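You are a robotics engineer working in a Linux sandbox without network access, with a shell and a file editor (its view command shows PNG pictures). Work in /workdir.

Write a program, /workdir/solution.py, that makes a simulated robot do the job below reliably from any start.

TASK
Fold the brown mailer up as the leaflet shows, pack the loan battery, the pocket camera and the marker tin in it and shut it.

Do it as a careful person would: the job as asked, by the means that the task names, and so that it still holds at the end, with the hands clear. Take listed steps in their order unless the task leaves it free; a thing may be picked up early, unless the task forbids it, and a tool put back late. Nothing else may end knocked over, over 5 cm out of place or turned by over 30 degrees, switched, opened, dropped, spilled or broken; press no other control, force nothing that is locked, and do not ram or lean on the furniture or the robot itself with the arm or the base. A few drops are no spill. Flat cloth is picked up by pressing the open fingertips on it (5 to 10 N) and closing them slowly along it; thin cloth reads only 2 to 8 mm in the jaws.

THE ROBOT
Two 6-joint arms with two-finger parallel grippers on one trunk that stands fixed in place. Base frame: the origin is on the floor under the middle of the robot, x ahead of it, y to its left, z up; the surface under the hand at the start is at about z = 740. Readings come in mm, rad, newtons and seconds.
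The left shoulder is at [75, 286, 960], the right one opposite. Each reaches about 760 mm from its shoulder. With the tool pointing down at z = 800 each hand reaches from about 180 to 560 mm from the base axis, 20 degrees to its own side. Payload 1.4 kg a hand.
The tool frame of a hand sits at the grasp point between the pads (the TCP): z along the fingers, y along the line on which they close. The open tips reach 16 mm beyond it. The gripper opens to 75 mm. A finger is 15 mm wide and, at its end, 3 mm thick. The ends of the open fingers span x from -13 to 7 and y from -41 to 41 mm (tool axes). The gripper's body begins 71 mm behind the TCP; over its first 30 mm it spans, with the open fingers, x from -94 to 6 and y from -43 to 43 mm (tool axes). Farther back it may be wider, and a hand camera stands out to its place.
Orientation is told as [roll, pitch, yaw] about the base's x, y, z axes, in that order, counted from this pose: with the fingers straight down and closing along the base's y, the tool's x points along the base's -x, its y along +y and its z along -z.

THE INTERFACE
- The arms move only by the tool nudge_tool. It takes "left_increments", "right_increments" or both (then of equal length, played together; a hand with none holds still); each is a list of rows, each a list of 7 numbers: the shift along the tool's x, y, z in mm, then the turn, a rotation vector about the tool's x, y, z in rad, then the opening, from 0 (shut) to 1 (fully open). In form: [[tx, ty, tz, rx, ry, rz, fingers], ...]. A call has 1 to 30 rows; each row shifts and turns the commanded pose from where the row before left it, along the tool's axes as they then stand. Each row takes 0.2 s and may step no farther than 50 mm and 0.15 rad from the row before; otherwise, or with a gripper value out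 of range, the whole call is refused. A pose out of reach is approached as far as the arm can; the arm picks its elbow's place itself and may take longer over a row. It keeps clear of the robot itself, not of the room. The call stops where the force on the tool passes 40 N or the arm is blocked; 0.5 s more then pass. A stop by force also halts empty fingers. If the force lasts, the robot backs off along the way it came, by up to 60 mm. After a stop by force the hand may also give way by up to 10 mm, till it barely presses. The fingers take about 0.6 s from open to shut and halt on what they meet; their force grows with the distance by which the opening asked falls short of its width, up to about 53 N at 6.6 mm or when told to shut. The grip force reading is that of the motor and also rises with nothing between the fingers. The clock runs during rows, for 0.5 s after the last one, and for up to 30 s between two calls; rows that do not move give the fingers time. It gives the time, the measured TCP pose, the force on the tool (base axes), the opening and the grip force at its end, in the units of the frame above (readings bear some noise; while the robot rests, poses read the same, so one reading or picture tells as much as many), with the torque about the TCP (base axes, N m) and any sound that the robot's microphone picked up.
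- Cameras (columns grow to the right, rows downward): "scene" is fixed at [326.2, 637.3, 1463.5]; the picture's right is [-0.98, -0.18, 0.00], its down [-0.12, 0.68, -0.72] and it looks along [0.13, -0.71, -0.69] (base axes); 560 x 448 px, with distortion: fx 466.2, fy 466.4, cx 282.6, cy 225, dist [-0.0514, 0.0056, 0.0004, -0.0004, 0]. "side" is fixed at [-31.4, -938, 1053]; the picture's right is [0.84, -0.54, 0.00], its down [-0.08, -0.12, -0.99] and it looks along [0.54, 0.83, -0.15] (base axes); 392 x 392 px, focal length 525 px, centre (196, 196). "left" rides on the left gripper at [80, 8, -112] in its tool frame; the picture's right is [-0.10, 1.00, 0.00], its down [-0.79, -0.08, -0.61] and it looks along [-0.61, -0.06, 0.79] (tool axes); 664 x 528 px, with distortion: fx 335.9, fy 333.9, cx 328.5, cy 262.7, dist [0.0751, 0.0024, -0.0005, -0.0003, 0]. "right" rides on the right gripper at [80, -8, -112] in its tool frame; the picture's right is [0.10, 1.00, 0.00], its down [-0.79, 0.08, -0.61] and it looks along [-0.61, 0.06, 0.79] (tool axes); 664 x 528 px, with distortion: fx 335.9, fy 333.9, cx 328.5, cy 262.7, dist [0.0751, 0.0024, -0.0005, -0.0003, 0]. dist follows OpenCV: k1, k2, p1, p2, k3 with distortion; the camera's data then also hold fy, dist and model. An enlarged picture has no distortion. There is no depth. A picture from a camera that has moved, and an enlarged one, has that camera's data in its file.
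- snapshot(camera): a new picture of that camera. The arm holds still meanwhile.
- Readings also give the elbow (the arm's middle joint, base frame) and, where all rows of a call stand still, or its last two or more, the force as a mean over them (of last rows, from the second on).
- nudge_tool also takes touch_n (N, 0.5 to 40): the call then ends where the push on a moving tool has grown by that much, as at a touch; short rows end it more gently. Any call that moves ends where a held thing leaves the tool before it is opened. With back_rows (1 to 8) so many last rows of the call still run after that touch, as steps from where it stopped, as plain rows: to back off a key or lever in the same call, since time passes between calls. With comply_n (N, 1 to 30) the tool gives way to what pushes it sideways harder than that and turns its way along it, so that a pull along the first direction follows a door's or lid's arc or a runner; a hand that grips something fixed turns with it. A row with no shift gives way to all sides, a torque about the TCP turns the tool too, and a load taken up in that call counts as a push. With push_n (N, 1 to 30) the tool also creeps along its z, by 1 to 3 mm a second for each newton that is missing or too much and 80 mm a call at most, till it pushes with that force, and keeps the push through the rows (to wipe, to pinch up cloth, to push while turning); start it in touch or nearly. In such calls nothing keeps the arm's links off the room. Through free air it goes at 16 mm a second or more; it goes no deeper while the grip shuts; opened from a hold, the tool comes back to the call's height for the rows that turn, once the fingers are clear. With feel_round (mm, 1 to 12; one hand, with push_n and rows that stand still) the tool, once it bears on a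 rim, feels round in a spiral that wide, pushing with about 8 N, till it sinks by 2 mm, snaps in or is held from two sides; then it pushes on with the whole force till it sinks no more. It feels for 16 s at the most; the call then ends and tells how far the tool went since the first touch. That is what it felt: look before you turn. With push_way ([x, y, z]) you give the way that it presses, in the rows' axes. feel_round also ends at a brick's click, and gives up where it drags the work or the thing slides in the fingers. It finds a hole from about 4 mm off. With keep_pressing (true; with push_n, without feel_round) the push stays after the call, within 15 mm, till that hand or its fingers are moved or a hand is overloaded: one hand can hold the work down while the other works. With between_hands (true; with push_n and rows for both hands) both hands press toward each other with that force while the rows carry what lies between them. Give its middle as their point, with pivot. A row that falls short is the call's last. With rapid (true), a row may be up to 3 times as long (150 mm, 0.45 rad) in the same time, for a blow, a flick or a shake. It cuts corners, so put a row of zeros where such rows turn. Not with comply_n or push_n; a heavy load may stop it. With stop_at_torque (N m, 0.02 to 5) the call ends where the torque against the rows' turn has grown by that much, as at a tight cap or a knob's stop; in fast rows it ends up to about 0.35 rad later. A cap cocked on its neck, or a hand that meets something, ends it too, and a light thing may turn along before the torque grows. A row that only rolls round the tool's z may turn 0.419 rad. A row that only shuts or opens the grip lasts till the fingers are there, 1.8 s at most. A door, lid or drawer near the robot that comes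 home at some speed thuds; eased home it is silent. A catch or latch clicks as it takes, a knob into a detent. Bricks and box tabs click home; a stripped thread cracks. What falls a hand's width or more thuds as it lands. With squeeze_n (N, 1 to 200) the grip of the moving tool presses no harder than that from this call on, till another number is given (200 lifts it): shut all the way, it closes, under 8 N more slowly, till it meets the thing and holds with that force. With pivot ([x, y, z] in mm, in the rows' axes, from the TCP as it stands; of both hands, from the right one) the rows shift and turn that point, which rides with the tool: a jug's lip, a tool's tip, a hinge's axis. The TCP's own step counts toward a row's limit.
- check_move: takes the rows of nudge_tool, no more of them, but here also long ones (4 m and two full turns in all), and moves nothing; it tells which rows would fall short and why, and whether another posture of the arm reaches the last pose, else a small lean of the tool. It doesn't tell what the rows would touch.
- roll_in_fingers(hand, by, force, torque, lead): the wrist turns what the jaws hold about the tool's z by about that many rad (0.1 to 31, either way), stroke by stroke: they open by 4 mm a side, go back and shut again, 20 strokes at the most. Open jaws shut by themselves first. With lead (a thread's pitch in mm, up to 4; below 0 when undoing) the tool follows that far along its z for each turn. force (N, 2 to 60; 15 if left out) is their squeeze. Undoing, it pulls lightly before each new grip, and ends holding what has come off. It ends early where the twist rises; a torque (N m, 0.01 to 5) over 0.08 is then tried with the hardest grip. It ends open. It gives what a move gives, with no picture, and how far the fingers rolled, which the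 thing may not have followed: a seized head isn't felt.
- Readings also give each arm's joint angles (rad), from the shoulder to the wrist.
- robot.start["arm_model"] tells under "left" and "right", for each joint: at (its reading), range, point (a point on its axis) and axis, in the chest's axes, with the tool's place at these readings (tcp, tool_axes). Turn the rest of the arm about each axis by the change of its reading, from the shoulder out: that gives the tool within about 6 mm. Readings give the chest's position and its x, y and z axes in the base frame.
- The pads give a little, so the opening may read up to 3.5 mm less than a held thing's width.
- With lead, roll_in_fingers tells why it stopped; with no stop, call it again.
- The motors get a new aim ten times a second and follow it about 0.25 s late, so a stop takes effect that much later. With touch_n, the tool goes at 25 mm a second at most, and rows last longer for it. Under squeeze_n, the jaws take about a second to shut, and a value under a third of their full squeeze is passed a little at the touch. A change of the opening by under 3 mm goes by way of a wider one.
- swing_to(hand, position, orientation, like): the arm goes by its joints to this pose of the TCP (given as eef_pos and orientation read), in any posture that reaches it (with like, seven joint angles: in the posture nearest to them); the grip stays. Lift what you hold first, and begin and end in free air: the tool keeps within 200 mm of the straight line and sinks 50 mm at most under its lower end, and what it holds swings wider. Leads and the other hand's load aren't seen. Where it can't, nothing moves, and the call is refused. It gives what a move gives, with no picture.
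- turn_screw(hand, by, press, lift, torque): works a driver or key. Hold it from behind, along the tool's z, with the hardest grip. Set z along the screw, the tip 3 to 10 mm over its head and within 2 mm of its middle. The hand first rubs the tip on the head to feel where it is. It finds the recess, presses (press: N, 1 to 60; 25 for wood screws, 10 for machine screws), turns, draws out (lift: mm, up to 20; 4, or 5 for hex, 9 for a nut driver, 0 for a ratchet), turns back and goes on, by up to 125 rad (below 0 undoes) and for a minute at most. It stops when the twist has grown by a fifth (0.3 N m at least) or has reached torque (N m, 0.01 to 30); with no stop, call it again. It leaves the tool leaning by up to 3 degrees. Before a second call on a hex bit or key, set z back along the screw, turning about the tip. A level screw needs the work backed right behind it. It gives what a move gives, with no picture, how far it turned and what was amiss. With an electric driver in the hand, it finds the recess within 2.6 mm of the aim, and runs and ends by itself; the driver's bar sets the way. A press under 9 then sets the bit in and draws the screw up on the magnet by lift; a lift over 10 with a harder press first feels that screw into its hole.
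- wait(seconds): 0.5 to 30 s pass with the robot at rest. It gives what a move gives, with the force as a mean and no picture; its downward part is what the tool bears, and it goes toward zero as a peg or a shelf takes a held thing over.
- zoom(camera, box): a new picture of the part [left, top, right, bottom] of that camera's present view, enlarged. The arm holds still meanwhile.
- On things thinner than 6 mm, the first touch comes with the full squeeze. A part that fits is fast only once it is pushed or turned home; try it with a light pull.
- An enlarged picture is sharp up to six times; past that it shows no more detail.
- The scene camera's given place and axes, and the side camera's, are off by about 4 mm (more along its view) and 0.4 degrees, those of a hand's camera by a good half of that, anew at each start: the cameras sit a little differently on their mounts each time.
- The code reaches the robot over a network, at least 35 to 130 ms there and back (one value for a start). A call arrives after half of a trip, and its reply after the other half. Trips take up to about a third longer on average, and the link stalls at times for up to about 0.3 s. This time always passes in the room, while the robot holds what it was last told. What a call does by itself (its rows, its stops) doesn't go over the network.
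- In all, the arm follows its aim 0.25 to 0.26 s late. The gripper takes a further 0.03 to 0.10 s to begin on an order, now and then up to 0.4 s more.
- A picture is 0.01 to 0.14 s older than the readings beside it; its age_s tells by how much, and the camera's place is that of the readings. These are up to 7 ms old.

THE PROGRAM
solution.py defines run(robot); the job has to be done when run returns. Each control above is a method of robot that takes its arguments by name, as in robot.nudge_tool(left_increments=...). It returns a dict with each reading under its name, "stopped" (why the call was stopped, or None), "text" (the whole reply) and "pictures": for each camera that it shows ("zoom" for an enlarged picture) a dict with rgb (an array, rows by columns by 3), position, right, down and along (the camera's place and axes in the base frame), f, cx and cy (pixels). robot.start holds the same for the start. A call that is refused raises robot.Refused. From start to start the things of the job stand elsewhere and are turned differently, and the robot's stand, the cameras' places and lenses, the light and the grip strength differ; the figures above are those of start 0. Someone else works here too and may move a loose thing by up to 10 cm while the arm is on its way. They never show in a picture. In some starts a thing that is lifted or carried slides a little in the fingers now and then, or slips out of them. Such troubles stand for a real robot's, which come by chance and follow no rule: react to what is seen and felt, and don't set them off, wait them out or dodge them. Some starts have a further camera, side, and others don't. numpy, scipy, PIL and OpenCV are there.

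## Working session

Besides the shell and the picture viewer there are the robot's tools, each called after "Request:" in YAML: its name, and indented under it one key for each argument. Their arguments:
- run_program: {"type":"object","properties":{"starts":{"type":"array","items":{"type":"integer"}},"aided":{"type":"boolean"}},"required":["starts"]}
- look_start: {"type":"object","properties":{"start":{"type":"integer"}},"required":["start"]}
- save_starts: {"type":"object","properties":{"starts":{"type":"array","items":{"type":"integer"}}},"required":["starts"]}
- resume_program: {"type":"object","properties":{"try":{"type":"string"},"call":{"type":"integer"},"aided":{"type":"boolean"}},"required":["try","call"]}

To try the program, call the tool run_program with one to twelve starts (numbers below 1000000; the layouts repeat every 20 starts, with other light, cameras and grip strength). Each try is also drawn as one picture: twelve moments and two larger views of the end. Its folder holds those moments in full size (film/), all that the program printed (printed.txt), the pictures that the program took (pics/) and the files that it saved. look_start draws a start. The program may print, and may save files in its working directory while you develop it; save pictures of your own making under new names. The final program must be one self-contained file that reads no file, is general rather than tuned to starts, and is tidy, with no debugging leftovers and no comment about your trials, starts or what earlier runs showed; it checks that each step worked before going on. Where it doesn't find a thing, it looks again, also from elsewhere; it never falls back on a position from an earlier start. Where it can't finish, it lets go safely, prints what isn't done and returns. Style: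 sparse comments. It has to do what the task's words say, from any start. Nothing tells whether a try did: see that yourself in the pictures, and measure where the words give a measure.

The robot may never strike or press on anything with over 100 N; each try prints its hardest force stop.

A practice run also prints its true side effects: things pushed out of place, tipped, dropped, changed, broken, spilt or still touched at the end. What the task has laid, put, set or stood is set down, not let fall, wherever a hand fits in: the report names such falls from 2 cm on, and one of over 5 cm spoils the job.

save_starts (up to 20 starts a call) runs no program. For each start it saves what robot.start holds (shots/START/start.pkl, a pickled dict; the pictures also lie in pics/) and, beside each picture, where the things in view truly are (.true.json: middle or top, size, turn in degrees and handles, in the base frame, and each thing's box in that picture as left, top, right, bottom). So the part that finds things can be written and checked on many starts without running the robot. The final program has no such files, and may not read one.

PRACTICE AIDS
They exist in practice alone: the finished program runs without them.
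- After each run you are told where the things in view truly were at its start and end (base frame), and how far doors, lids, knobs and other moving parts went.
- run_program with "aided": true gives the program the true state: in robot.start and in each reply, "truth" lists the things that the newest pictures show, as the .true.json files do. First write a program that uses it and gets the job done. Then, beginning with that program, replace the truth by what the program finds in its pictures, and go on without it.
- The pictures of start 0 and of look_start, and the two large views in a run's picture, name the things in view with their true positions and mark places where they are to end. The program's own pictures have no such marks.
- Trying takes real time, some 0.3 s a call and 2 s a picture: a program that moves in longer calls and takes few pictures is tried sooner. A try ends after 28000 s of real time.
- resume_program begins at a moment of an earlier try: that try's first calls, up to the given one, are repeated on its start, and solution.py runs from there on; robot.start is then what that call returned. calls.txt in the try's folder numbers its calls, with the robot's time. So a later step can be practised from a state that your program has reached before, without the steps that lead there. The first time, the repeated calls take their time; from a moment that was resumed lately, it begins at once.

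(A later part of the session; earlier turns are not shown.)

View /workdir/pics/m_scene0.png

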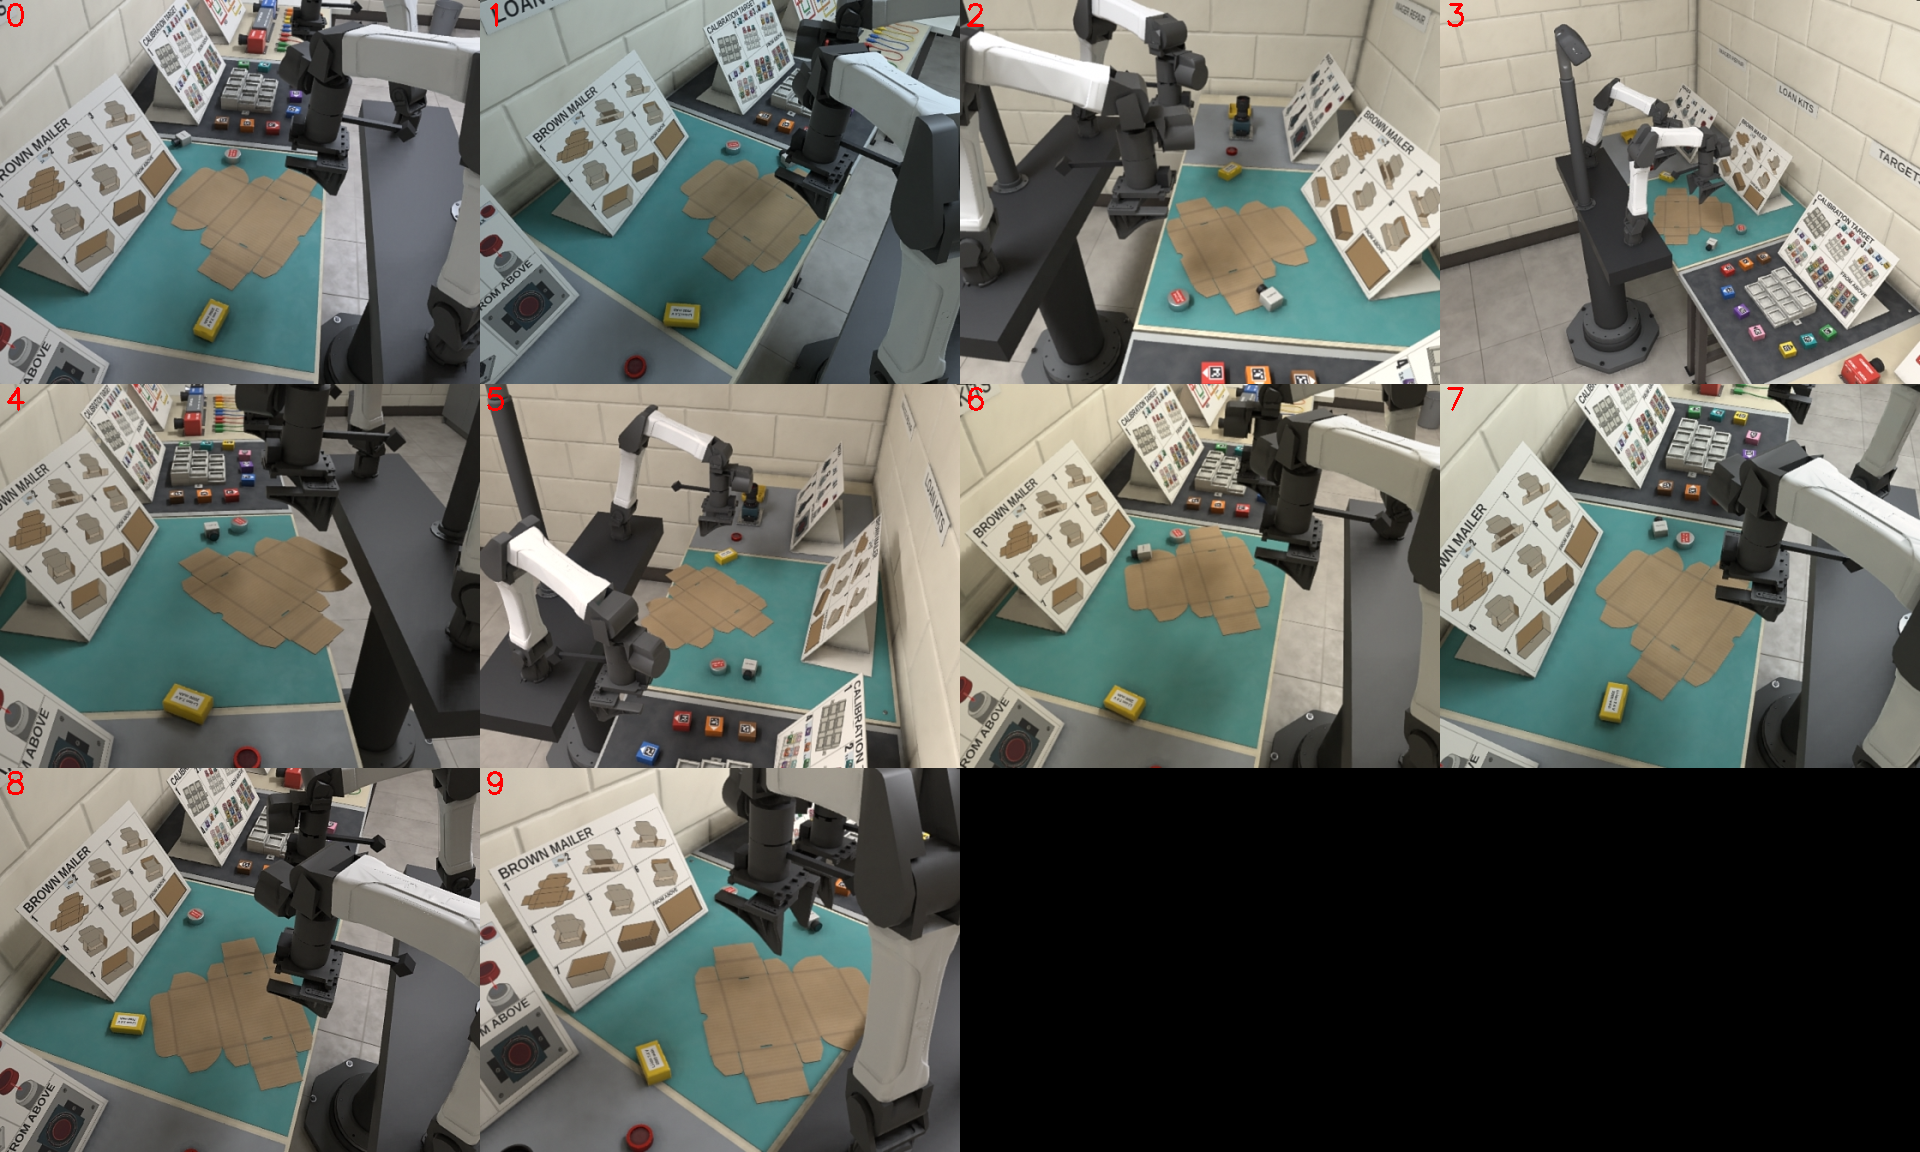

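View /workdir/pics/m_scene1.png

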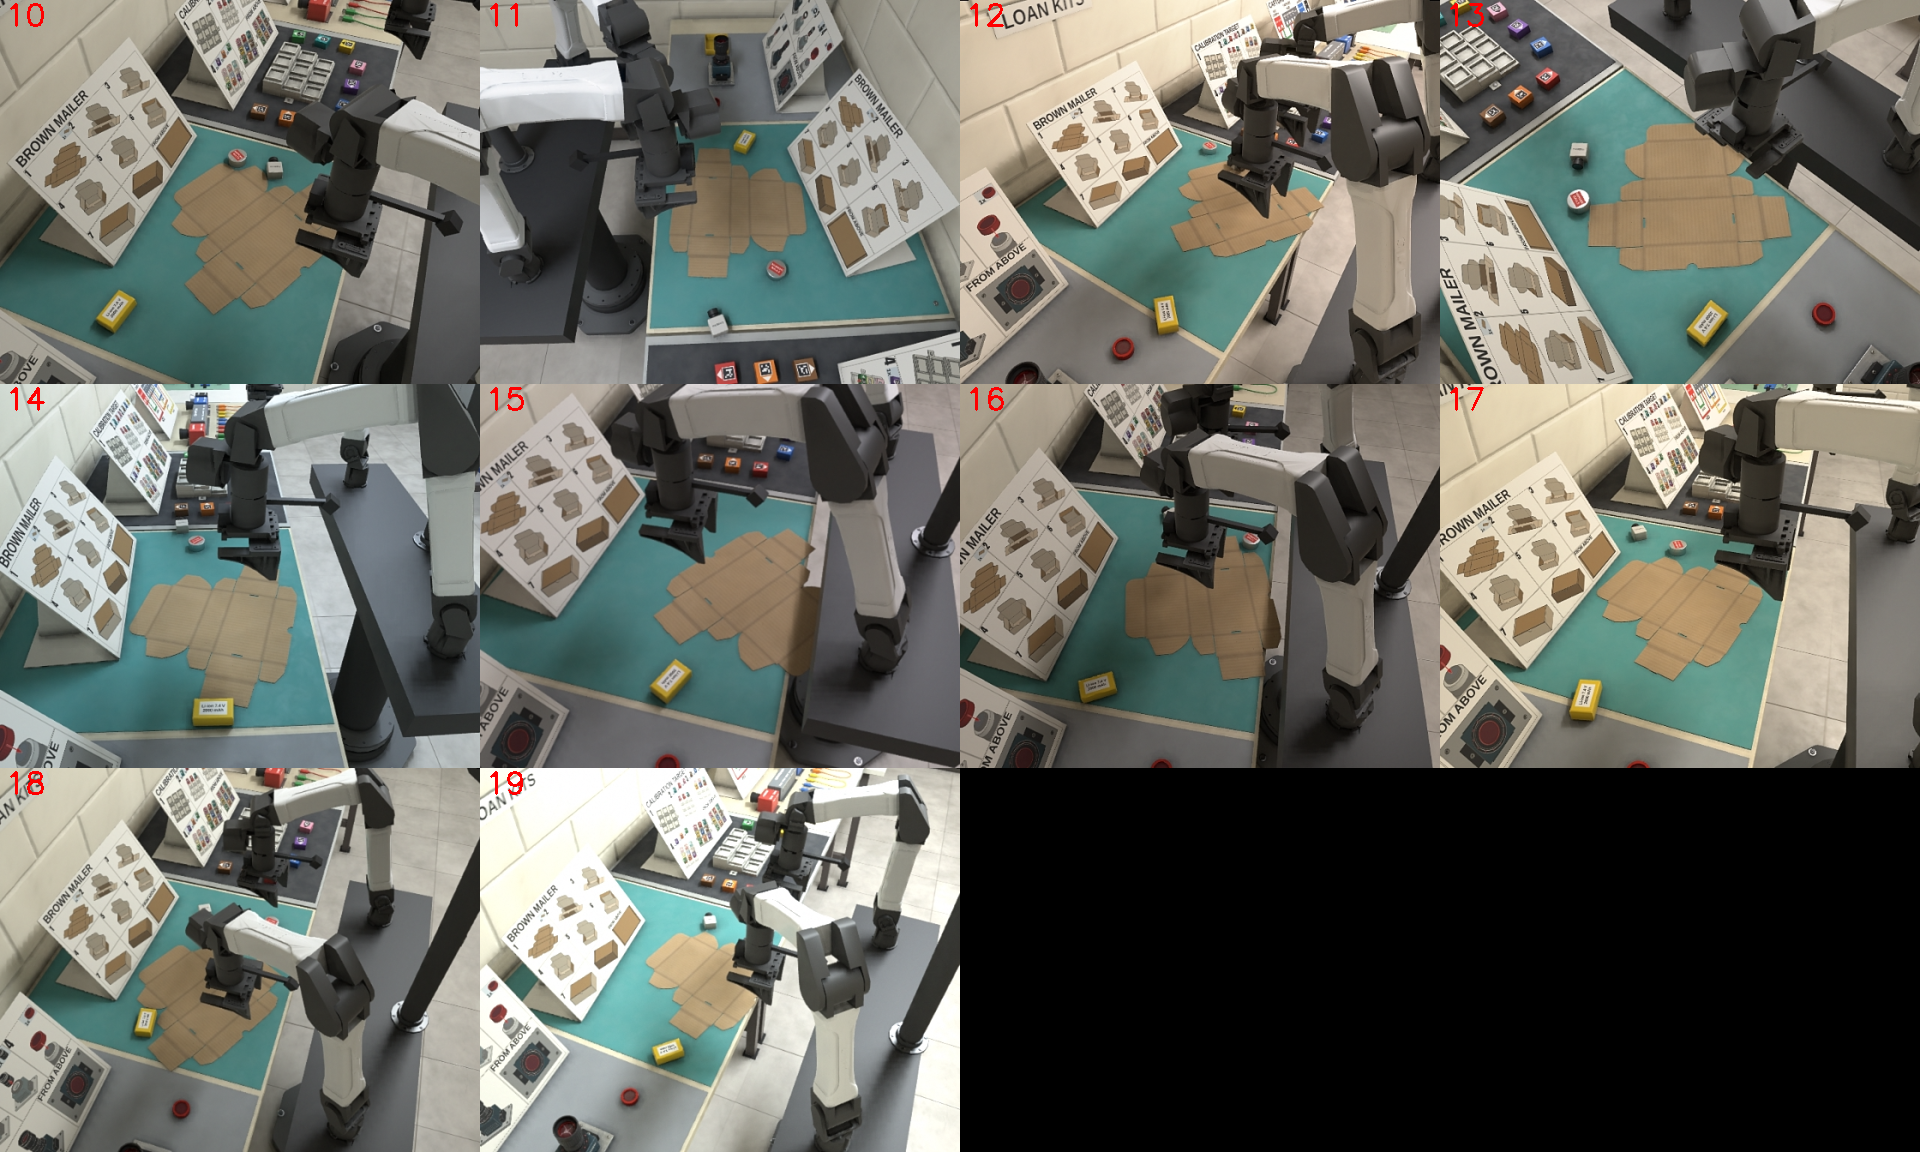

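View /workdir/pics/m_left0.png

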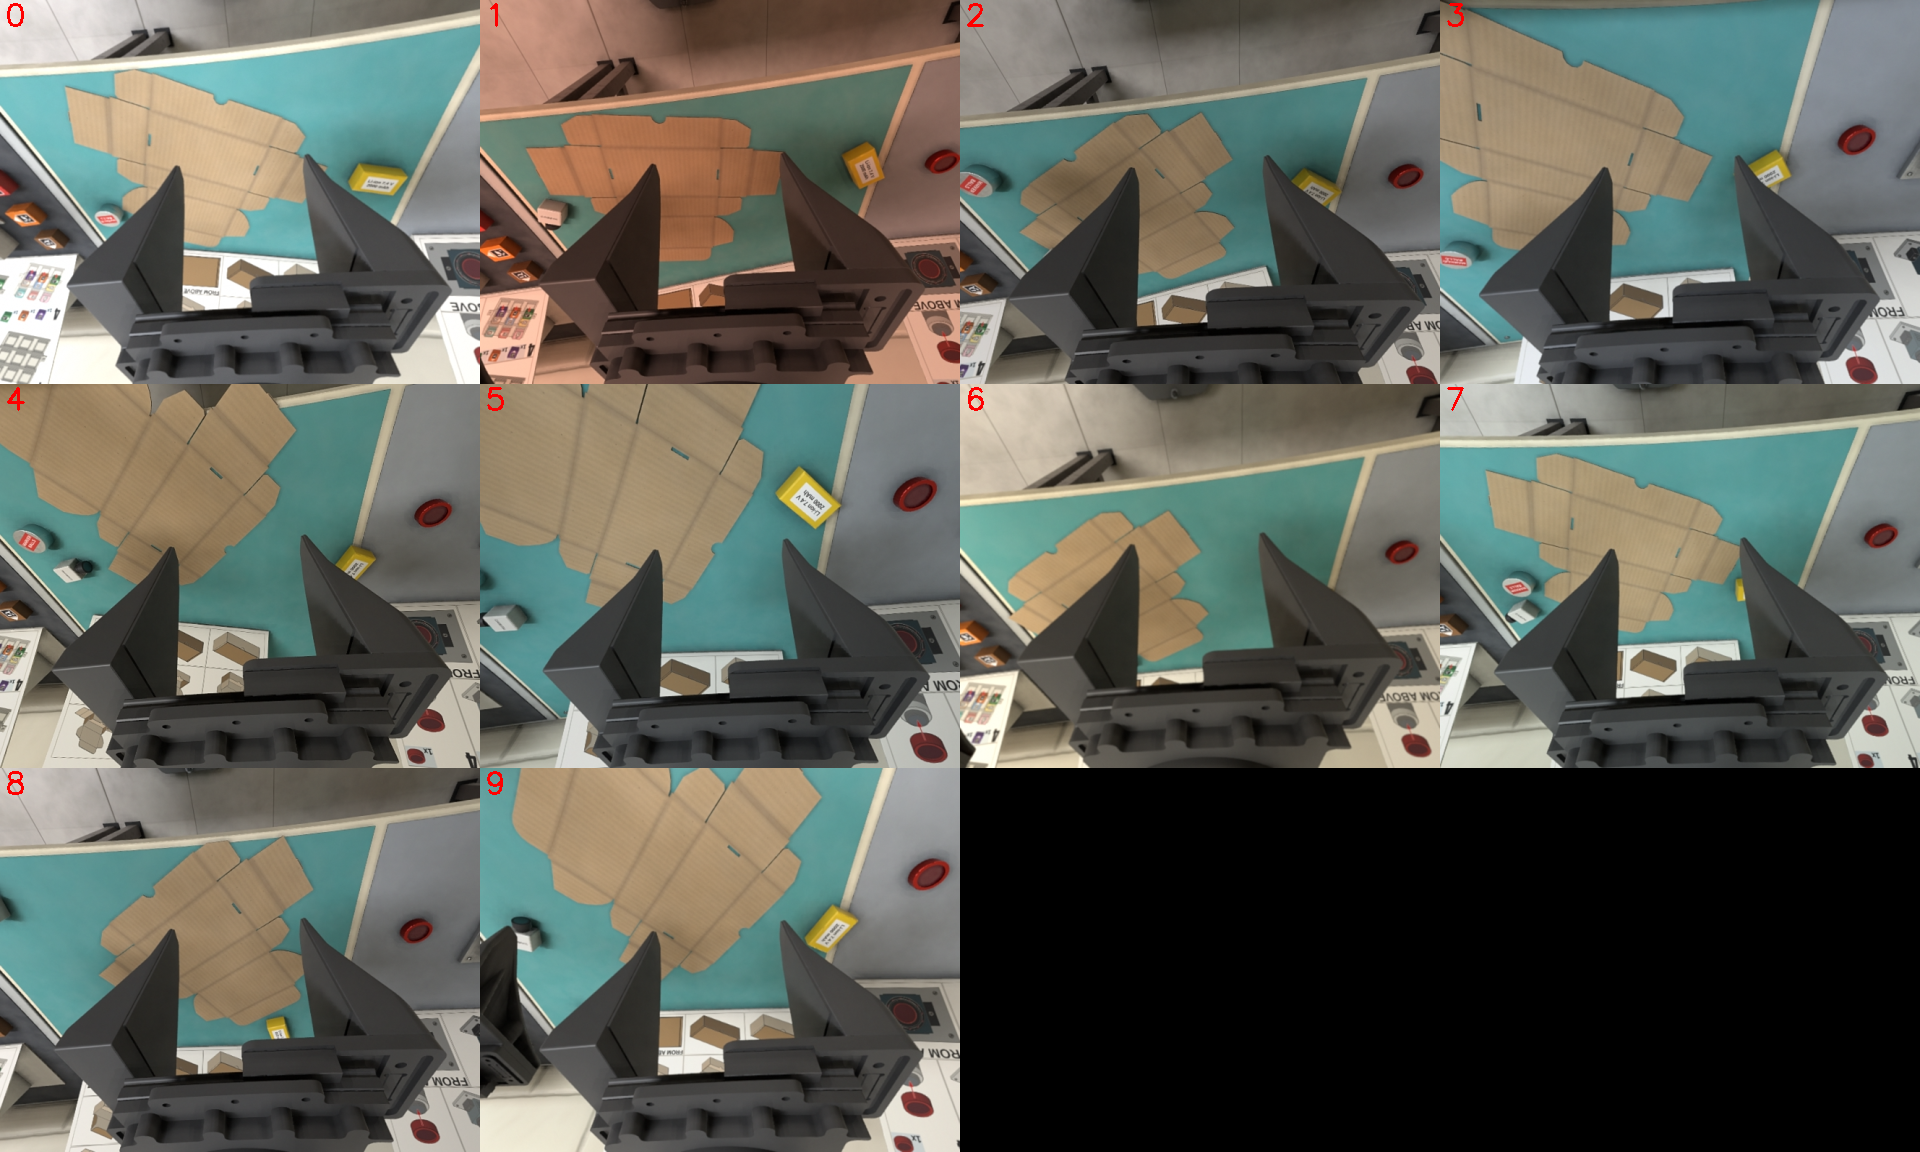

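```bash
cd /workdir; cat > solution.py <<'E'
import json, pickle
def run(robot):
    print(json.dumps(robot.start.get('truth'),indent=0)[:100])
    pickle.dump(robot.start.get('truth'),open('truth.pkl','wb'))
    print([a for a in dir(robot) if not a.startswith('_')])
    for b in ([10,70,290,320],[10,100,110,200],[70,90,170,190],[130,70,230,170],[30,170,130,270],[100,140,200,240],[160,110,260,210],[60,210,160,310],[130,180,230,280],[180,140,280,240],[250,190,480,400]):
        r=robot.zoom(camera='scene',box=b)
    print(r['text'])
    print({k:v for k,v in r['pictures']['zoom'].items() if k!='rgb'}, r['pictures']['zoom']['rgb'].shape)
E
```

```text
(no output)
```

Request:
run_program:
  starts: [9]
  aided: true

```text
start 9: the program ran to its end; ended at 1 s after 11 calls; force stops 0; side effects: none; picture: runs/002_start9/film.png
truly, at the start (base frame, mm): brown mailer middle [383.0, 95.0, 741.0], turned 139.0 degrees; loan battery middle [444.0, 313.0, 753.0], turned -28.0 degrees; brown mailer inside top [381.0, 92.0, 742.0], turned 139.0 degrees; pocket camera middle [434.0, -210.0, 754.0], turned -111.0 degrees; marker tin middle [658.0, -183.0, 752.0], turned 75.0 degrees; brown mailer left lid wing middle [362.0, -91.0, 741.0], turned to 0.0 degrees (shut 90.0, open 0.0); brown mailer lid middle [282.0, -20.0, 741.0], turned to -0.0 degrees (shut 90.0, open 0.0); brown mailer tuck flap middle [234.0, -75.0, 741.0], turned to -0.0 degrees (shut 90.0, open 0.0); brown mailer left back ear middle [420.0, -38.0, 741.0], turned to 0.0 degrees (shut 90.0, open 0.0); brown mailer back wall middle [332.0, 37.0, 741.0], turned to -0.0 degrees (shut 90.0, open 0.0); brown mailer right outer wall middle [292.0, 175.0, 741.0], turned to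 -0.0 degrees (shut 90.0, open 0.0); brown mailer right back ear middle [247.0, 114.0, 741.0], turned to 0.0 degrees (shut 90.0, open 0.0); brown mailer right wall top middle [270.0, 194.0, 741.0], turned to -0.0 degrees (shut 90.0, open 0.0); brown mailer right lid wing middle [201.0, 49.0, 741.0], turned to 0.0 degrees (shut 90.0, open 0.0); brown mailer left outer wall middle [475.0, 15.0, 741.0], turned to -0.0 degrees (shut 90.0, open 0.0); brown mailer right inner wall middle [249.0, 212.0, 741.0], turned to 0.0 degrees (shut 90.0, open 0.0)
truly, at the end (base frame, mm): brown mailer middle [383.0, 95.0, 741.0], turned 139.0 degrees; loan battery middle [444.0, 313.0, 753.0], turned -28.0 degrees; brown mailer inside top [381.0, 92.0, 742.0], turned 139.0 degrees; pocket camera middle [434.0, -210.0, 754.0], turned -111.0 degrees; marker tin middle [658.0, -183.0, 752.0], turned 75.0 degrees; brown mailer left lid wing middle [362.0, -91.0, 741.0], turned to 0.0 degrees (shut 90.0, open 0.0); brown mailer lid middle [282.0, -20.0, 741.0], turned to -0.0 degrees (shut 90.0, open 0.0); brown mailer tuck flap middle [234.0, -75.0, 741.0], turned to -0.0 degrees (shut 90.0, open 0.0); brown mailer left back ear middle [420.0, -38.0, 741.0], turned to 0.0 degrees (shut 90.0, open 0.0); brown mailer back wall middle [332.0, 37.0, 741.0], turned to -0.0 degrees (shut 90.0, open 0.0); brown mailer right outer wall middle [292.0, 175.0, 741.0], turned to -0.0 degrees (shut 90.0, open 0.0); brown mailer right back ear middle [247.0, 114.0, 741.0], turned to 0.0 degrees (shut 90.0, open 0.0); brown mailer right wall top middle [270.0, 194.0, 741.0], turned to -0.0 degrees (shut 90.0, open 0.0); brown mailer right lid wing middle [201.0, 49.0, 741.0], turned to 0.0 degrees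 (shut 90.0, open 0.0); brown mailer left outer wall middle [475.0, 15.0, 741.0], turned to -0.0 degrees (shut 90.0, open 0.0); brown mailer right inner wall middle [249.0, 212.0, 741.0], turned to 0.0 degrees (shut 90.0, open 0.0)
truly, parts that move: brown mailer left lid wing turns from 90 (shut) to 0 (open) degrees: 0 at the start, 0 to 0 on the way, 0 at the end; brown mailer lid turns from 90 (shut) to 0 (open) degrees: -0 at the start, -0 to -0 on the way, -0 at the end; brown mailer tuck flap turns from 90 (shut) to 0 (open) degrees: -0 at the start, -0 to -0 on the way, -0 at the end; brown mailer left back ear turns from 90 (shut) to 0 (open) degrees: 0 at the start, 0 to 0 on the way, 0 at the end; brown mailer back wall turns from 90 (shut) to 0 (open) degrees: -0 at the start, -0 to -0 on the way, -0 at the end; brown mailer right outer wall turns from 90 (shut) to 0 (open) degrees: -0 at the start, -0 to -0 on the way, -0 at the end; brown mailer right back ear turns from 90 (shut) to 0 (open) degrees: 0 at the start, 0 to 0 on the way, 0 at the end; brown mailer right wall top turns from 90 (shut) to 0 (open) degrees: -0 at the start, -0 to -0 on the way, -0 at the end
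[
{
"name": "brown mailer",
"centre": [
383.0,
95.0,
741.0
],
"size": [
191.0,
102.0,
2.0
],
"yaw": 
['Refused', 'start']
2.10 times; it has an f, cx and cy of its own
{'position': array([  34.8,  641. , 1428.3]), 'right': array([-0.7863, -0.6179,  0.    ]), 'down': array([-0.4053,  0.5158, -0.7548]), 'along': array([ 0.4663, -0.5935, -0.656 ]), 'f': 1183.6, 'cx': 104.7, 'cy': 74.0, 'age_s': 0.077} (445, 560, 3)
```

```bash
cd /workdir; ls -R runs/002_start9; cat runs/002_start9/calls.txt; python3 -c "
import pickle
for t in pickle.load(open('runs/002_start9/truth.pkl','rb')): print(t)"
```

```text
runs/002_start9:
calls.txt
film
film.png
pics
printed.txt
solution.py
truth.pkl

runs/002_start9/film:
00_0s.png
01_0s.png
02_0s.png
03_0s.png
04_0s.png
05_0s.png
06_1s.png
07_1s.png
08_1s.png
09_1s.png
10_1s.png
11_1s.png

runs/002_start9/pics:
000_left.json
000_left.png
000_right.json
000_right.png
000_scene.json
000_scene.png
000_side.json
000_side.png
001_zoom.json
001_zoom.png
002_zoom.json
002_zoom.png
003_zoom.json
003_zoom.png
004_zoom.json
004_zoom.png
005_zoom.json
005_zoom.png
006_zoom.json
006_zoom.png
007_zoom.json
007_zoom.png
008_zoom.json
008_zoom.png
009_zoom.json
009_zoom.png
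010_zoom.json
010_zoom.png
011_zoom.json
011_zoom.png
1 0.1 s zoom
2 0.2 s zoom
3 0.3 s zoom
4 0.4 s zoom
5 0.5 s zoom
6 0.7 s zoom
7 0.8 s zoom
8 0.9 s zoom
9 1.0 s zoom
10 1.1 s zoom
11 1.2 s zoom
{'name': 'brown mailer', 'centre': [383.0, 95.0, 741.0], 'size': [191.0, 102.0, 2.0], 'yaw': 139.0, 'tilt': 0, 'foot_top_z': [740.0, 742.0]}
{'name': 'loan battery', 'centre': [444.0, 313.0, 753.0], 'size': [70.0, 40.0, 26.0], 'yaw': -28.0, 'tilt': 0, 'foot_top_z': [740.0, 766.0]}
{'name': 'brown mailer inside', 'top': [381.0, 92.0, 742.0], 'size': [152.0, 76.0], 'yaw': 139.0}
{'name': 'pocket camera', 'centre': [434.0, -210.0, 754.0], 'size': [36.0, 54.0, 28.0], 'yaw': -111.0, 'tilt': 0, 'foot_top_z': [740.0, 768.0]}
{'name': 'marker tin', 'centre': [658.0, -183.0, 752.0], 'size': [46.0, 46.0, 24.0], 'yaw': 75.0, 'tilt': 0, 'foot_top_z': [740.0, 764.0]}
{'name': 'brown mailer left lid wing', 'centre': [362.0, -91.0, 741.0], 'handles': [[367.0, -111.0, 741.0]], 'moves': 'turns', 'axis': [-0.66, -0.75, 0.0], 'pivot': [349.0, -77.0, 741.0], 'now': 0.0, 'shut_open': [90.0, 0.0]}
{'name': 'brown mailer lid', 'centre': [282.0, -20.0, 741.0], 'moves': 'turns', 'axis': [-0.75, 0.66, 0.0], 'pivot': [315.0, 18.0, 741.0], 'now': -0.0, 'shut_open': [90.0, 0.0]}
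{'name': 'brown mailer tuck flap', 'centre': [234.0, -75.0, 741.0], 'handles': [[224.0, -86.0, 741.0]], 'moves': 'turns', 'axis': [-0.75, 0.66, 0.0], 'pivot': [250.0, -57.0, 741.0], 'now': -0.0, 'shut_open': [90.0, 0.0]}
{'name': 'brown mailer left back ear', 'centre': [420.0, -38.0, 741.0], 'handles': [[436.0, -46.0, 741.0]], 'moves': 'turns', 'axis': [-0.66, -0.75, 0.0], 'pivot': [402.0, -25.0, 741.0], 'now': 0.0, 'shut_open': [90.0, 0.0]}
{'name': 'brown mailer back wall', 'centre': [332.0, 37.0, 741.0], 'moves': 'turns', 'axis': [-0.75, 0.66, 0.0], 'pivot': [350.0, 57.0, 741.0], 'now': -0.0, 'shut_open': [90.0, 0.0]}
{'name': 'brown mailer right outer wall', 'centre': [292.0, 175.0, 741.0], 'moves': 'turns', 'axis': [0.66, 0.75, 0.0], 'pivot': [311.0, 158.0, 741.0], 'now': -0.0, 'shut_open': [90.0, 0.0]}
{'name': 'brown mailer right back ear', 'centre': [247.0, 114.0, 741.0], 'handles': [[237.0, 129.0, 741.0]], 'moves': 'turns', 'axis': [0.66, 0.75, 0.0], 'pivot': [262.0, 98.0, 741.0], 'now': 0.0, 'shut_open': [90.0, 0.0]}
{'name': 'brown mailer right wall top', 'centre': [270.0, 194.0, 741.0], 'moves': 'turns', 'axis': [0.66, 0.75, 0.0], 'pivot': [272.0, 192.0, 741.0], 'now': -0.0, 'shut_open': [90.0, 0.0]}
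{'name': 'brown mailer right lid wing', 'centre': [201.0, 49.0, 741.0], 'handles': [[181.0, 52.0, 741.0]], 'moves': 'turns', 'axis': [0.66, 0.75, 0.0], 'pivot': [217.0, 38.0, 741.0], 'now': 0.0, 'shut_open': [90.0, 0.0]}
{'name': 'brown mailer left outer wall', 'centre': [475.0, 15.0, 741.0], 'moves': 'turns', 'axis': [-0.66, -0.75, 0.0], 'pivot': [455.0, 32.0, 741.0], 'now': -0.0, 'shut_open': [90.0, 0.0]}
{'name': 'brown mailer right inner wall', 'centre': [249.0, 212.0, 741.0], 'handles': [[236.0, 224.0, 741.0]], 'moves': 'turns', 'axis': [0.66, 0.75, 0.0], 'pivot': [268.0, 196.0, 741.0], 'now': 0.0, 'shut_open': [90.0, 0.0]}
```

```bash
cd /workdir; python3 - <<'E'
import cv2,numpy as np
ims=[cv2.resize(cv2.imread(f'runs/002_start9/pics/{i:03d}_zoom.png'),(500,500)) for i in range(2,11)]
cv2.imwrite('pics/leaf.png',np.vstack([np.hstack(ims[i*3:i*3+3]) for i in range(3)]))
E
```

```text
(no output)
```

View /workdir/pics/leaf.png

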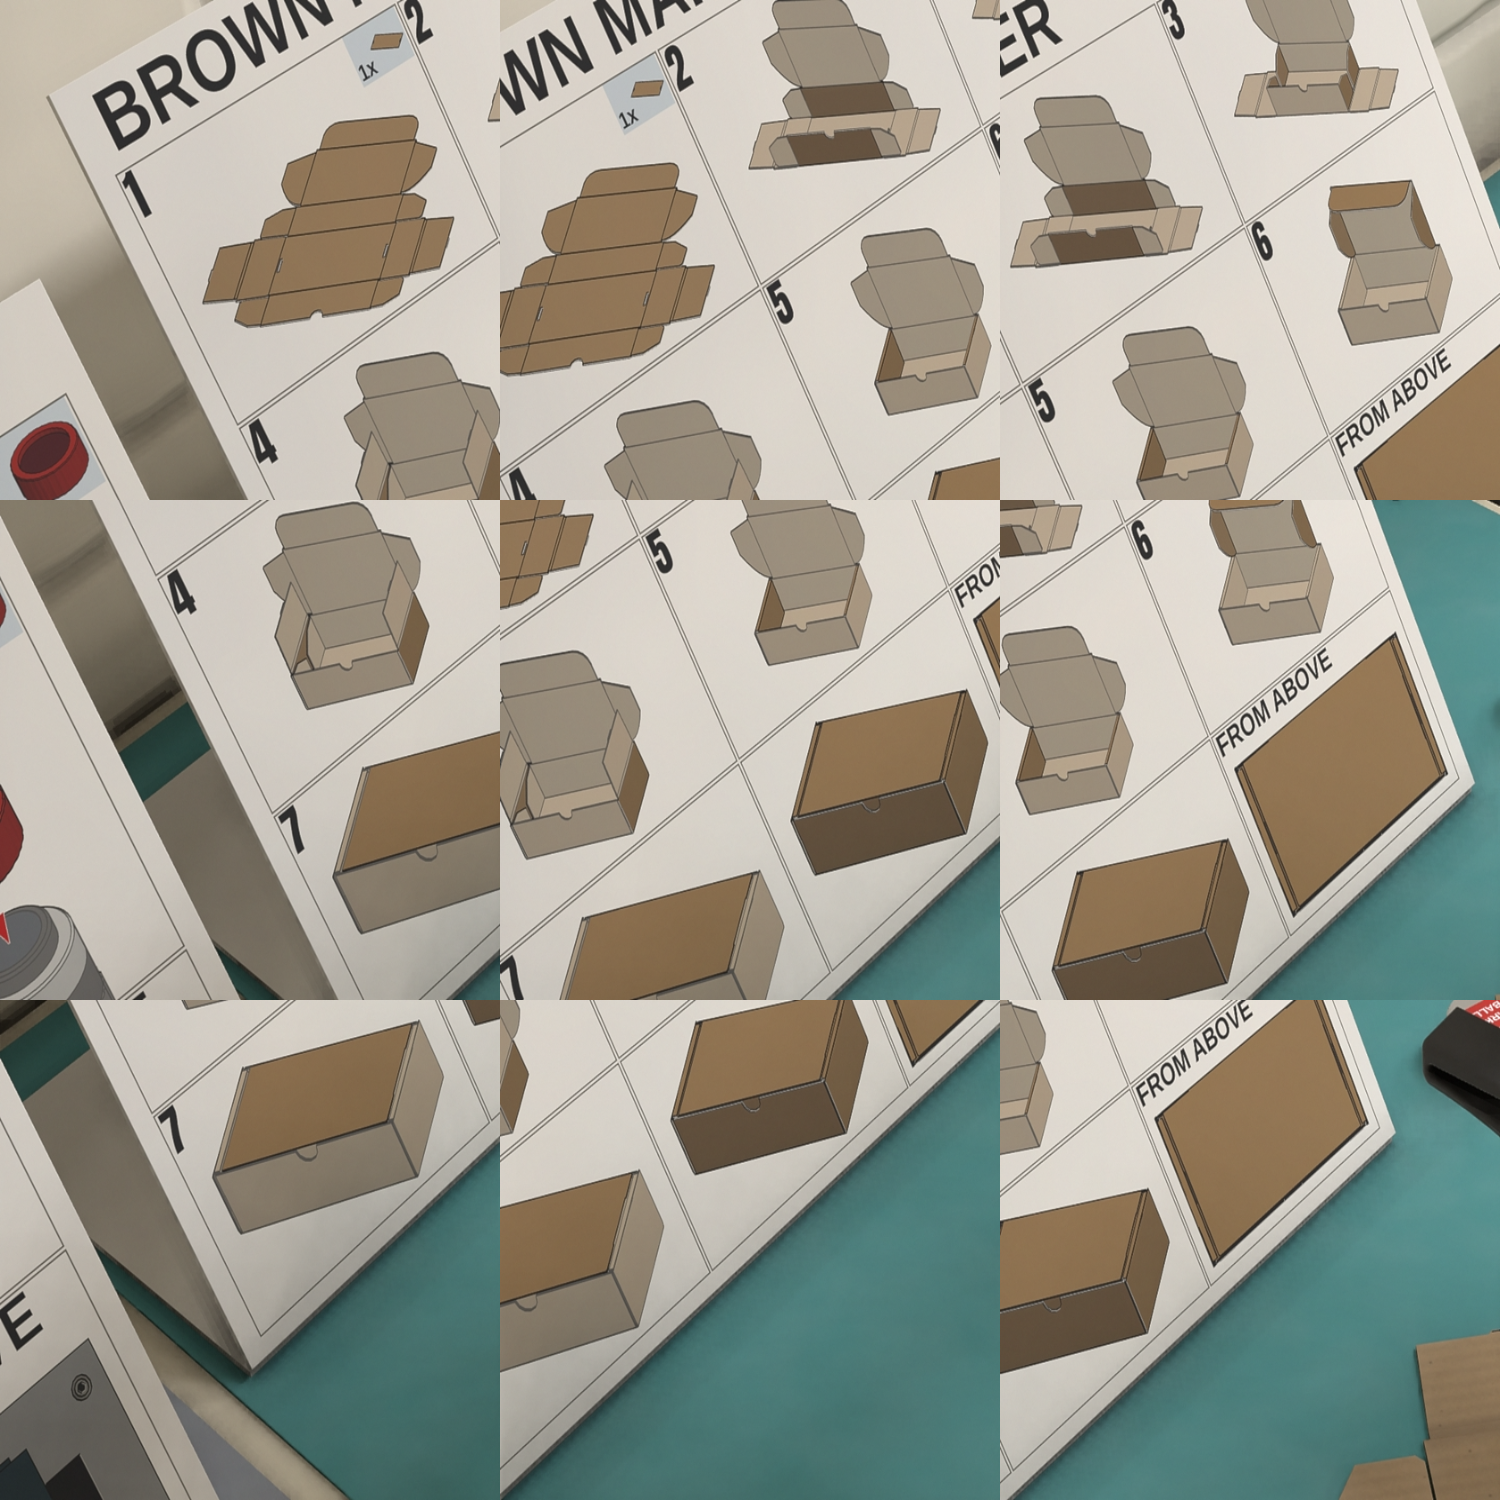

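View /workdir/runs/002_start9/pics/011_zoom.png

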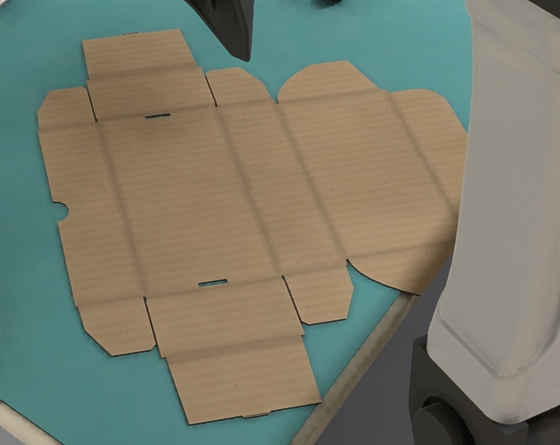

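```bash
cd /workdir; python3 - <<'E'
import json,glob,numpy as np,collections
D=collections.defaultdict(lambda: collections.defaultdict(list))
for s in range(20):
    th={}
    for f in glob.glob(f'shots/{s}/pics/*.true.json'):
        for t in json.load(open(f))['things']:
            th[t['name']]=t
    m=th['brown mailer']; 
    # refine yaw
    a=np.radians(m['yaw']); c=np.array(m['centre'])
    R=np.array([[np.cos(a),-np.sin(a),0],[np.sin(a),np.cos(a),0],[0,0,1]])
    for n,t in th.items():
        if n.startswith('brown mailer '):
            for k in ('centre','pivot','top'):
                if k in t: D[n][k].append((np.array(t[k])-c)@R)
            if 'handles' in t: D[n]['h'].append((np.array(t['handles'][0])-c)@R)
            if 'axis' in t: D[n]['axis'].append(np.array(t['axis'])@R); D[n]['so']=[t['shut_open']]
    print(s,len([n for n in th if n.startswith('brown')]),set(n for n in th if not n.startswith('brown')))
for n in sorted(D):
    print(n[13:].ljust(18),len(D[n].get('centre',[])),{k:np.round(np.mean(v,0)[:2],1).tolist() for k,v in D[n].items()}, np.round(np.std(D[n].get('centre',[[0,0]]),0),1))
E
```

```text
0 8 {'marker tin', 'marker block', 'loan battery', 'pocket camera'}
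1 13 {'marker tin', 'loan battery', 'pocket camera'}
2 12 {'marker tin', 'marker block', 'loan battery', 'pocket camera'}
3 13 {'marker tin', 'loan battery', 'pocket camera'}
4 13 {'marker tin', 'loan battery', 'pocket camera'}
5 9 {'marker tin', 'marker block', 'loan battery', 'pocket camera'}
6 12 {'marker tin', 'marker block', 'loan battery', 'pocket camera'}
7 9 {'marker tin', 'marker block', 'loan battery', 'pocket camera'}
8 12 {'marker tin', 'marker block', 'loan battery', 'pocket camera'}
9 13 {'marker tin', 'loan battery', 'pocket camera'}
10 9 {'marker tin', 'marker block', 'loan battery', 'pocket camera'}
11 13 {'marker tin', 'loan battery', 'pocket camera'}
12 13 {'marker tin', 'loan battery', 'pocket camera'}
13 11 {'marker tin', 'marker block', 'loan battery', 'pocket camera'}
14 12 {'marker tin', 'marker block', 'loan battery', 'pocket camera'}
15 10 {'marker tin', 'marker block', 'loan battery', 'pocket camera'}
16 13 {'marker tin', 'loan battery', 'pocket camera'}
17 9 {'marker tin', 'marker block', 'loan battery', 'pocket camera'}
18 13 {'marker tin', 'loan battery', 'pocket camera'}
19 13 {'marker tin', 'loan battery', 'pocket camera'}
back wall          10 {'centre': [-0.1, 77.1], 'pivot': [-0.1, 50.9], 'axis': [1.0, 0.0], 'so': [90.0, 0.0]} [0.6 0.5 0. ]
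front wall         17 {'centre': [-0.0, -76.7], 'pivot': [-0.1, -51.2], 'axis': [-1.0, -0.0], 'so': [90.0, 0.0]} [0.5 0.5 0. ]
inside             0 {'top': [-0.1, 3.8]} [0. 0.]
left back ear      10 {'centre': [-115.6, 75.3], 'pivot': [-93.6, 77.5], 'h': [-132.6, 71.3], 'axis': [-0.0, 1.0], 'so': [90.0, 0.0]} [0.4 0.5 0. ]
left front ear     15 {'centre': [-115.5, -75.7], 'pivot': [-93.3, -77.8], 'h': [-132.5, -72.0], 'axis': [-0.0, 1.0], 'so': [90.0, 0.0]} [0.6 0.7 0. ]
left inner wall    13 {'centre': [-178.1, -0.1], 'pivot': [-152.8, -0.3], 'h': [-196.1, -0.1], 'axis': [-0.0, 1.0], 'so': [90.0, 0.0]} [0.4 1.  0. ]
left lid wing      3 {'centre': [-106.6, 154.6], 'pivot': [-87.5, 152.3], 'h': [-123.1, 165.7], 'axis': [0.0, 1.0], 'so': [90.0, 0.0]} [0.5 0.5 0. ]
left outer wall    17 {'centre': [-122.2, -0.3], 'pivot': [-95.9, -0.3], 'axis': [-0.0, 1.0], 'so': [90.0, 0.0]} [0.2 0.8 0. ]
left wall top      15 {'centre': [-150.3, -0.4], 'pivot': [-147.8, -0.5], 'axis': [-0.0, 1.0], 'so': [90.0, 0.0]} [0.4 0.9 0. ]
lid                4 {'centre': [0.1, 152.8], 'pivot': [0.0, 102.9], 'axis': [1.0, -0.0], 'so': [90.0, 0.0]} [0.4 0.3 0. ]
right back ear     11 {'centre': [115.1, 75.5], 'pivot': [93.2, 77.6], 'h': [132.2, 71.4], 'axis': [-0.0, -1.0], 'so': [90.0, 0.0]} [0.3 0.5 0. ]
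right front ear    17 {'centre': [115.5, -75.4], 'pivot': [93.5, -77.4], 'h': [132.5, -71.4], 'axis': [0.0, -1.0], 'so': [90.0, 0.0]} [0.7 0.6 0. ]
right inner wall   15 {'centre': [177.8, 0.1], 'pivot': [152.4, 0.2], 'h': [195.8, -0.0], 'axis': [-0.0, -1.0], 'so': [90.0, 0.0]} [0.4 0.8 0. ]
right lid wing     6 {'centre': [106.3, 154.3], 'pivot': [87.3, 151.8], 'h': [123.2, 165.3], 'axis': [-0.0, -1.0], 'so': [90.0, 0.0]} [0.7 0.5 0. ]
right outer wall   19 {'centre': [121.9, -0.1], 'pivot': [95.8, -0.1], 'axis': [0.0, -1.0], 'so': [90.0, 0.0]} [0.4 0.7 0. ]
right wall top     16 {'centre': [150.2, 0.0], 'pivot': [147.6, 0.0], 'axis': [0.0, -1.0], 'so': [90.0, 0.0]} [0.4 0.7 0. ]
tuck flap          2 {'centre': [0.2, 225.6], 'pivot': [-0.0, 202.2], 'h': [0.7, 240.8], 'axis': [1.0, -0.0], 'so': [90.0, 0.0]} [0.7 0.5 0. ]
```

```bash
cd /workdir; python3 - <<'E'
import json,numpy as np,cv2
c=json.load(open('runs/002_start9/pics/011_zoom.json')); im=cv2.imread('runs/002_start9/pics/011_zoom.png')
a=np.radians(139); R=np.array([[np.cos(a),-np.sin(a),0],[np.sin(a),np.cos(a),0],[0,0,1]])
S=3
u,v=np.meshgrid(np.arange(-220,220,1/S),np.arange(260,-120,-1/S))
P=np.stack([u,v,0*u],-1)@R.T+[383,95,742]-np.array(c['position'])
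z=P@c['along']; x=P@c['right']/z*c['f']+c['cx']; y=P@c['down']/z*c['f']+c['cy']
o=cv2.remap(im,x.astype('f4'),y.astype('f4'),cv2.INTER_CUBIC)
cv2.imwrite('pics/rect.png',o)
E
```

```text
(no output)
```

View /workdir/pics/rect.png

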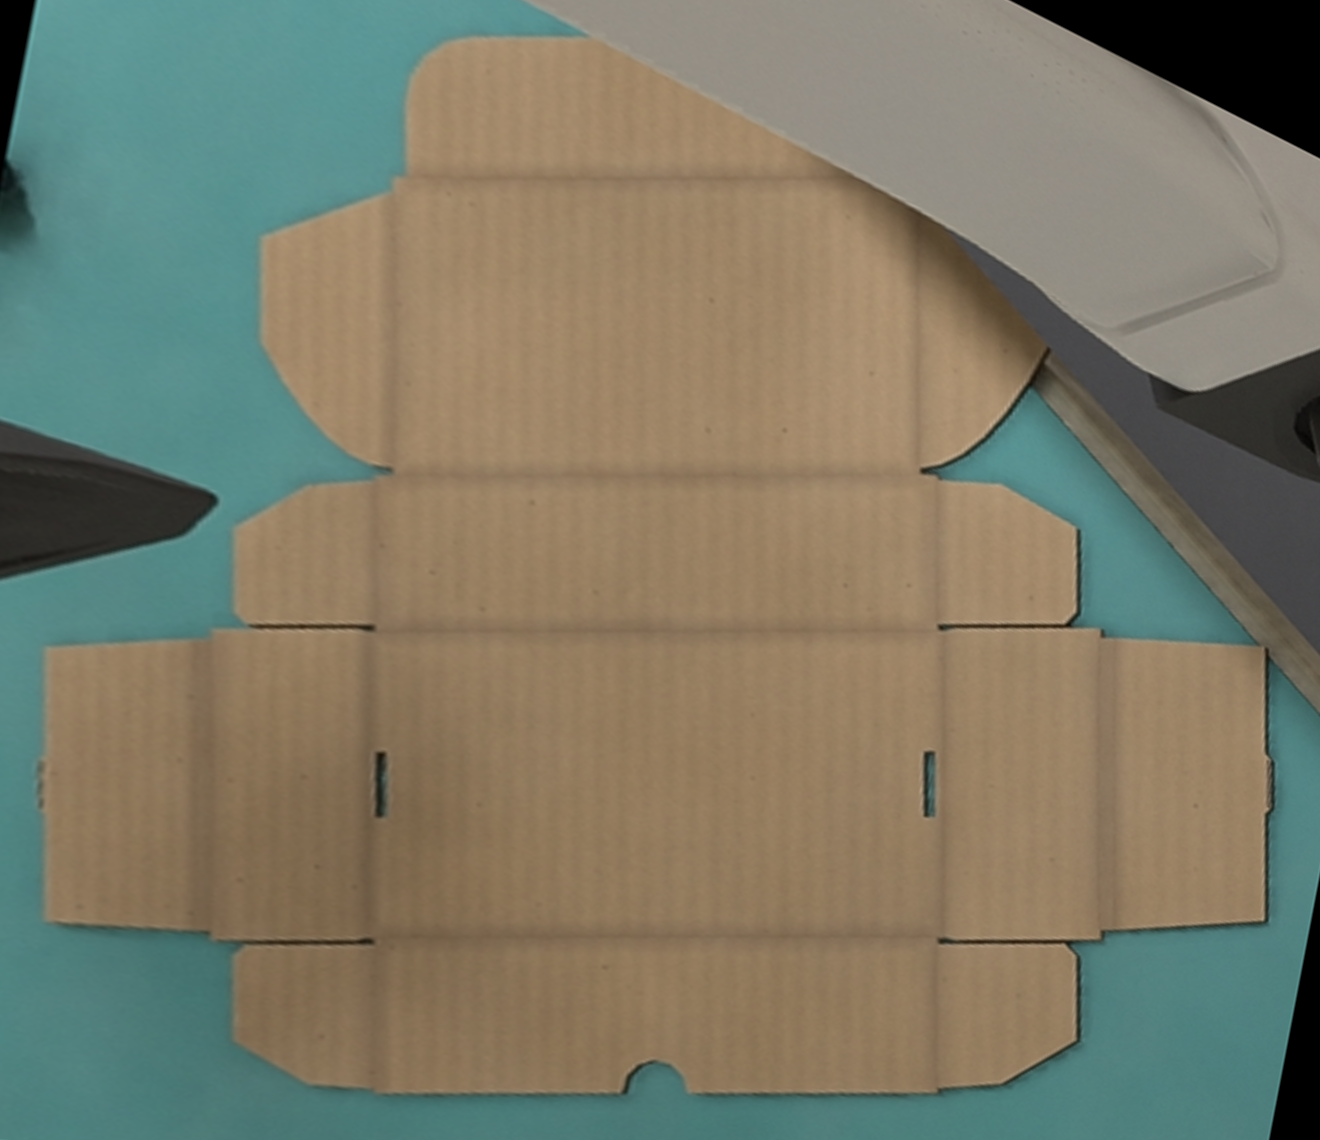

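```bash
mkdir -p /workdir/dev; cd /workdir; cat > solution.py <<'E'
import json, pickle, time
import numpy as np
def run(robot):
    t=time.time()
    def show(tag,r):
        print(tag, r['time'], r['left_eef_pos'], r['left_orientation'], r['left_contact_force'], r['left_grip_width'], r['stopped'], list(r.get('pictures',{})), round(time.time()-t,1))
    show('s',robot.start)
    for i in range(3):
        r=robot.nudge_tool(left_increments=[[0,0,0,0,0,0,1]]); show('zero',r)
    print(r['text'])
    print(list(r))
    for i in range(3):
        r=robot.nudge_tool(left_increments=[[0,0,20,0,0,0,1]]); show('z+20',r)
    for i in range(6):
        r=robot.nudge_tool(left_increments=[[0,0,-2,0,0,0,1]]); show('z-2',r)
    for i in range(6):
        r=robot.nudge_tool(left_increments=[[-2,0,0,0,0,0,1]]); show('x-2',r)
    for i in range(6):
        r=robot.nudge_tool(left_increments=[[2,0,0,0,0,0,1]]); show('x+2',r)
    r=robot.wait(seconds=1); show('wait',r)
    r=robot.check_move(left_increments=[[-600,0,0,0,0,0,1]]); print(r['text'])
    r=robot.snapshot(camera='left'); print(r['text'], list(r), time.time()-t)
    r=robot.nudge_tool(left_increments=[[0,0,0,0,0,0,0]]); show('close',r)
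    r=robot.snapshot(camera='left')
    r=robot.snapshot(camera='side')
    import os; print(os.getcwd(), os.listdir('.'), os.path.exists('/workdir/dev'), os.cpu_count())
E
```

```text
(no output)
```

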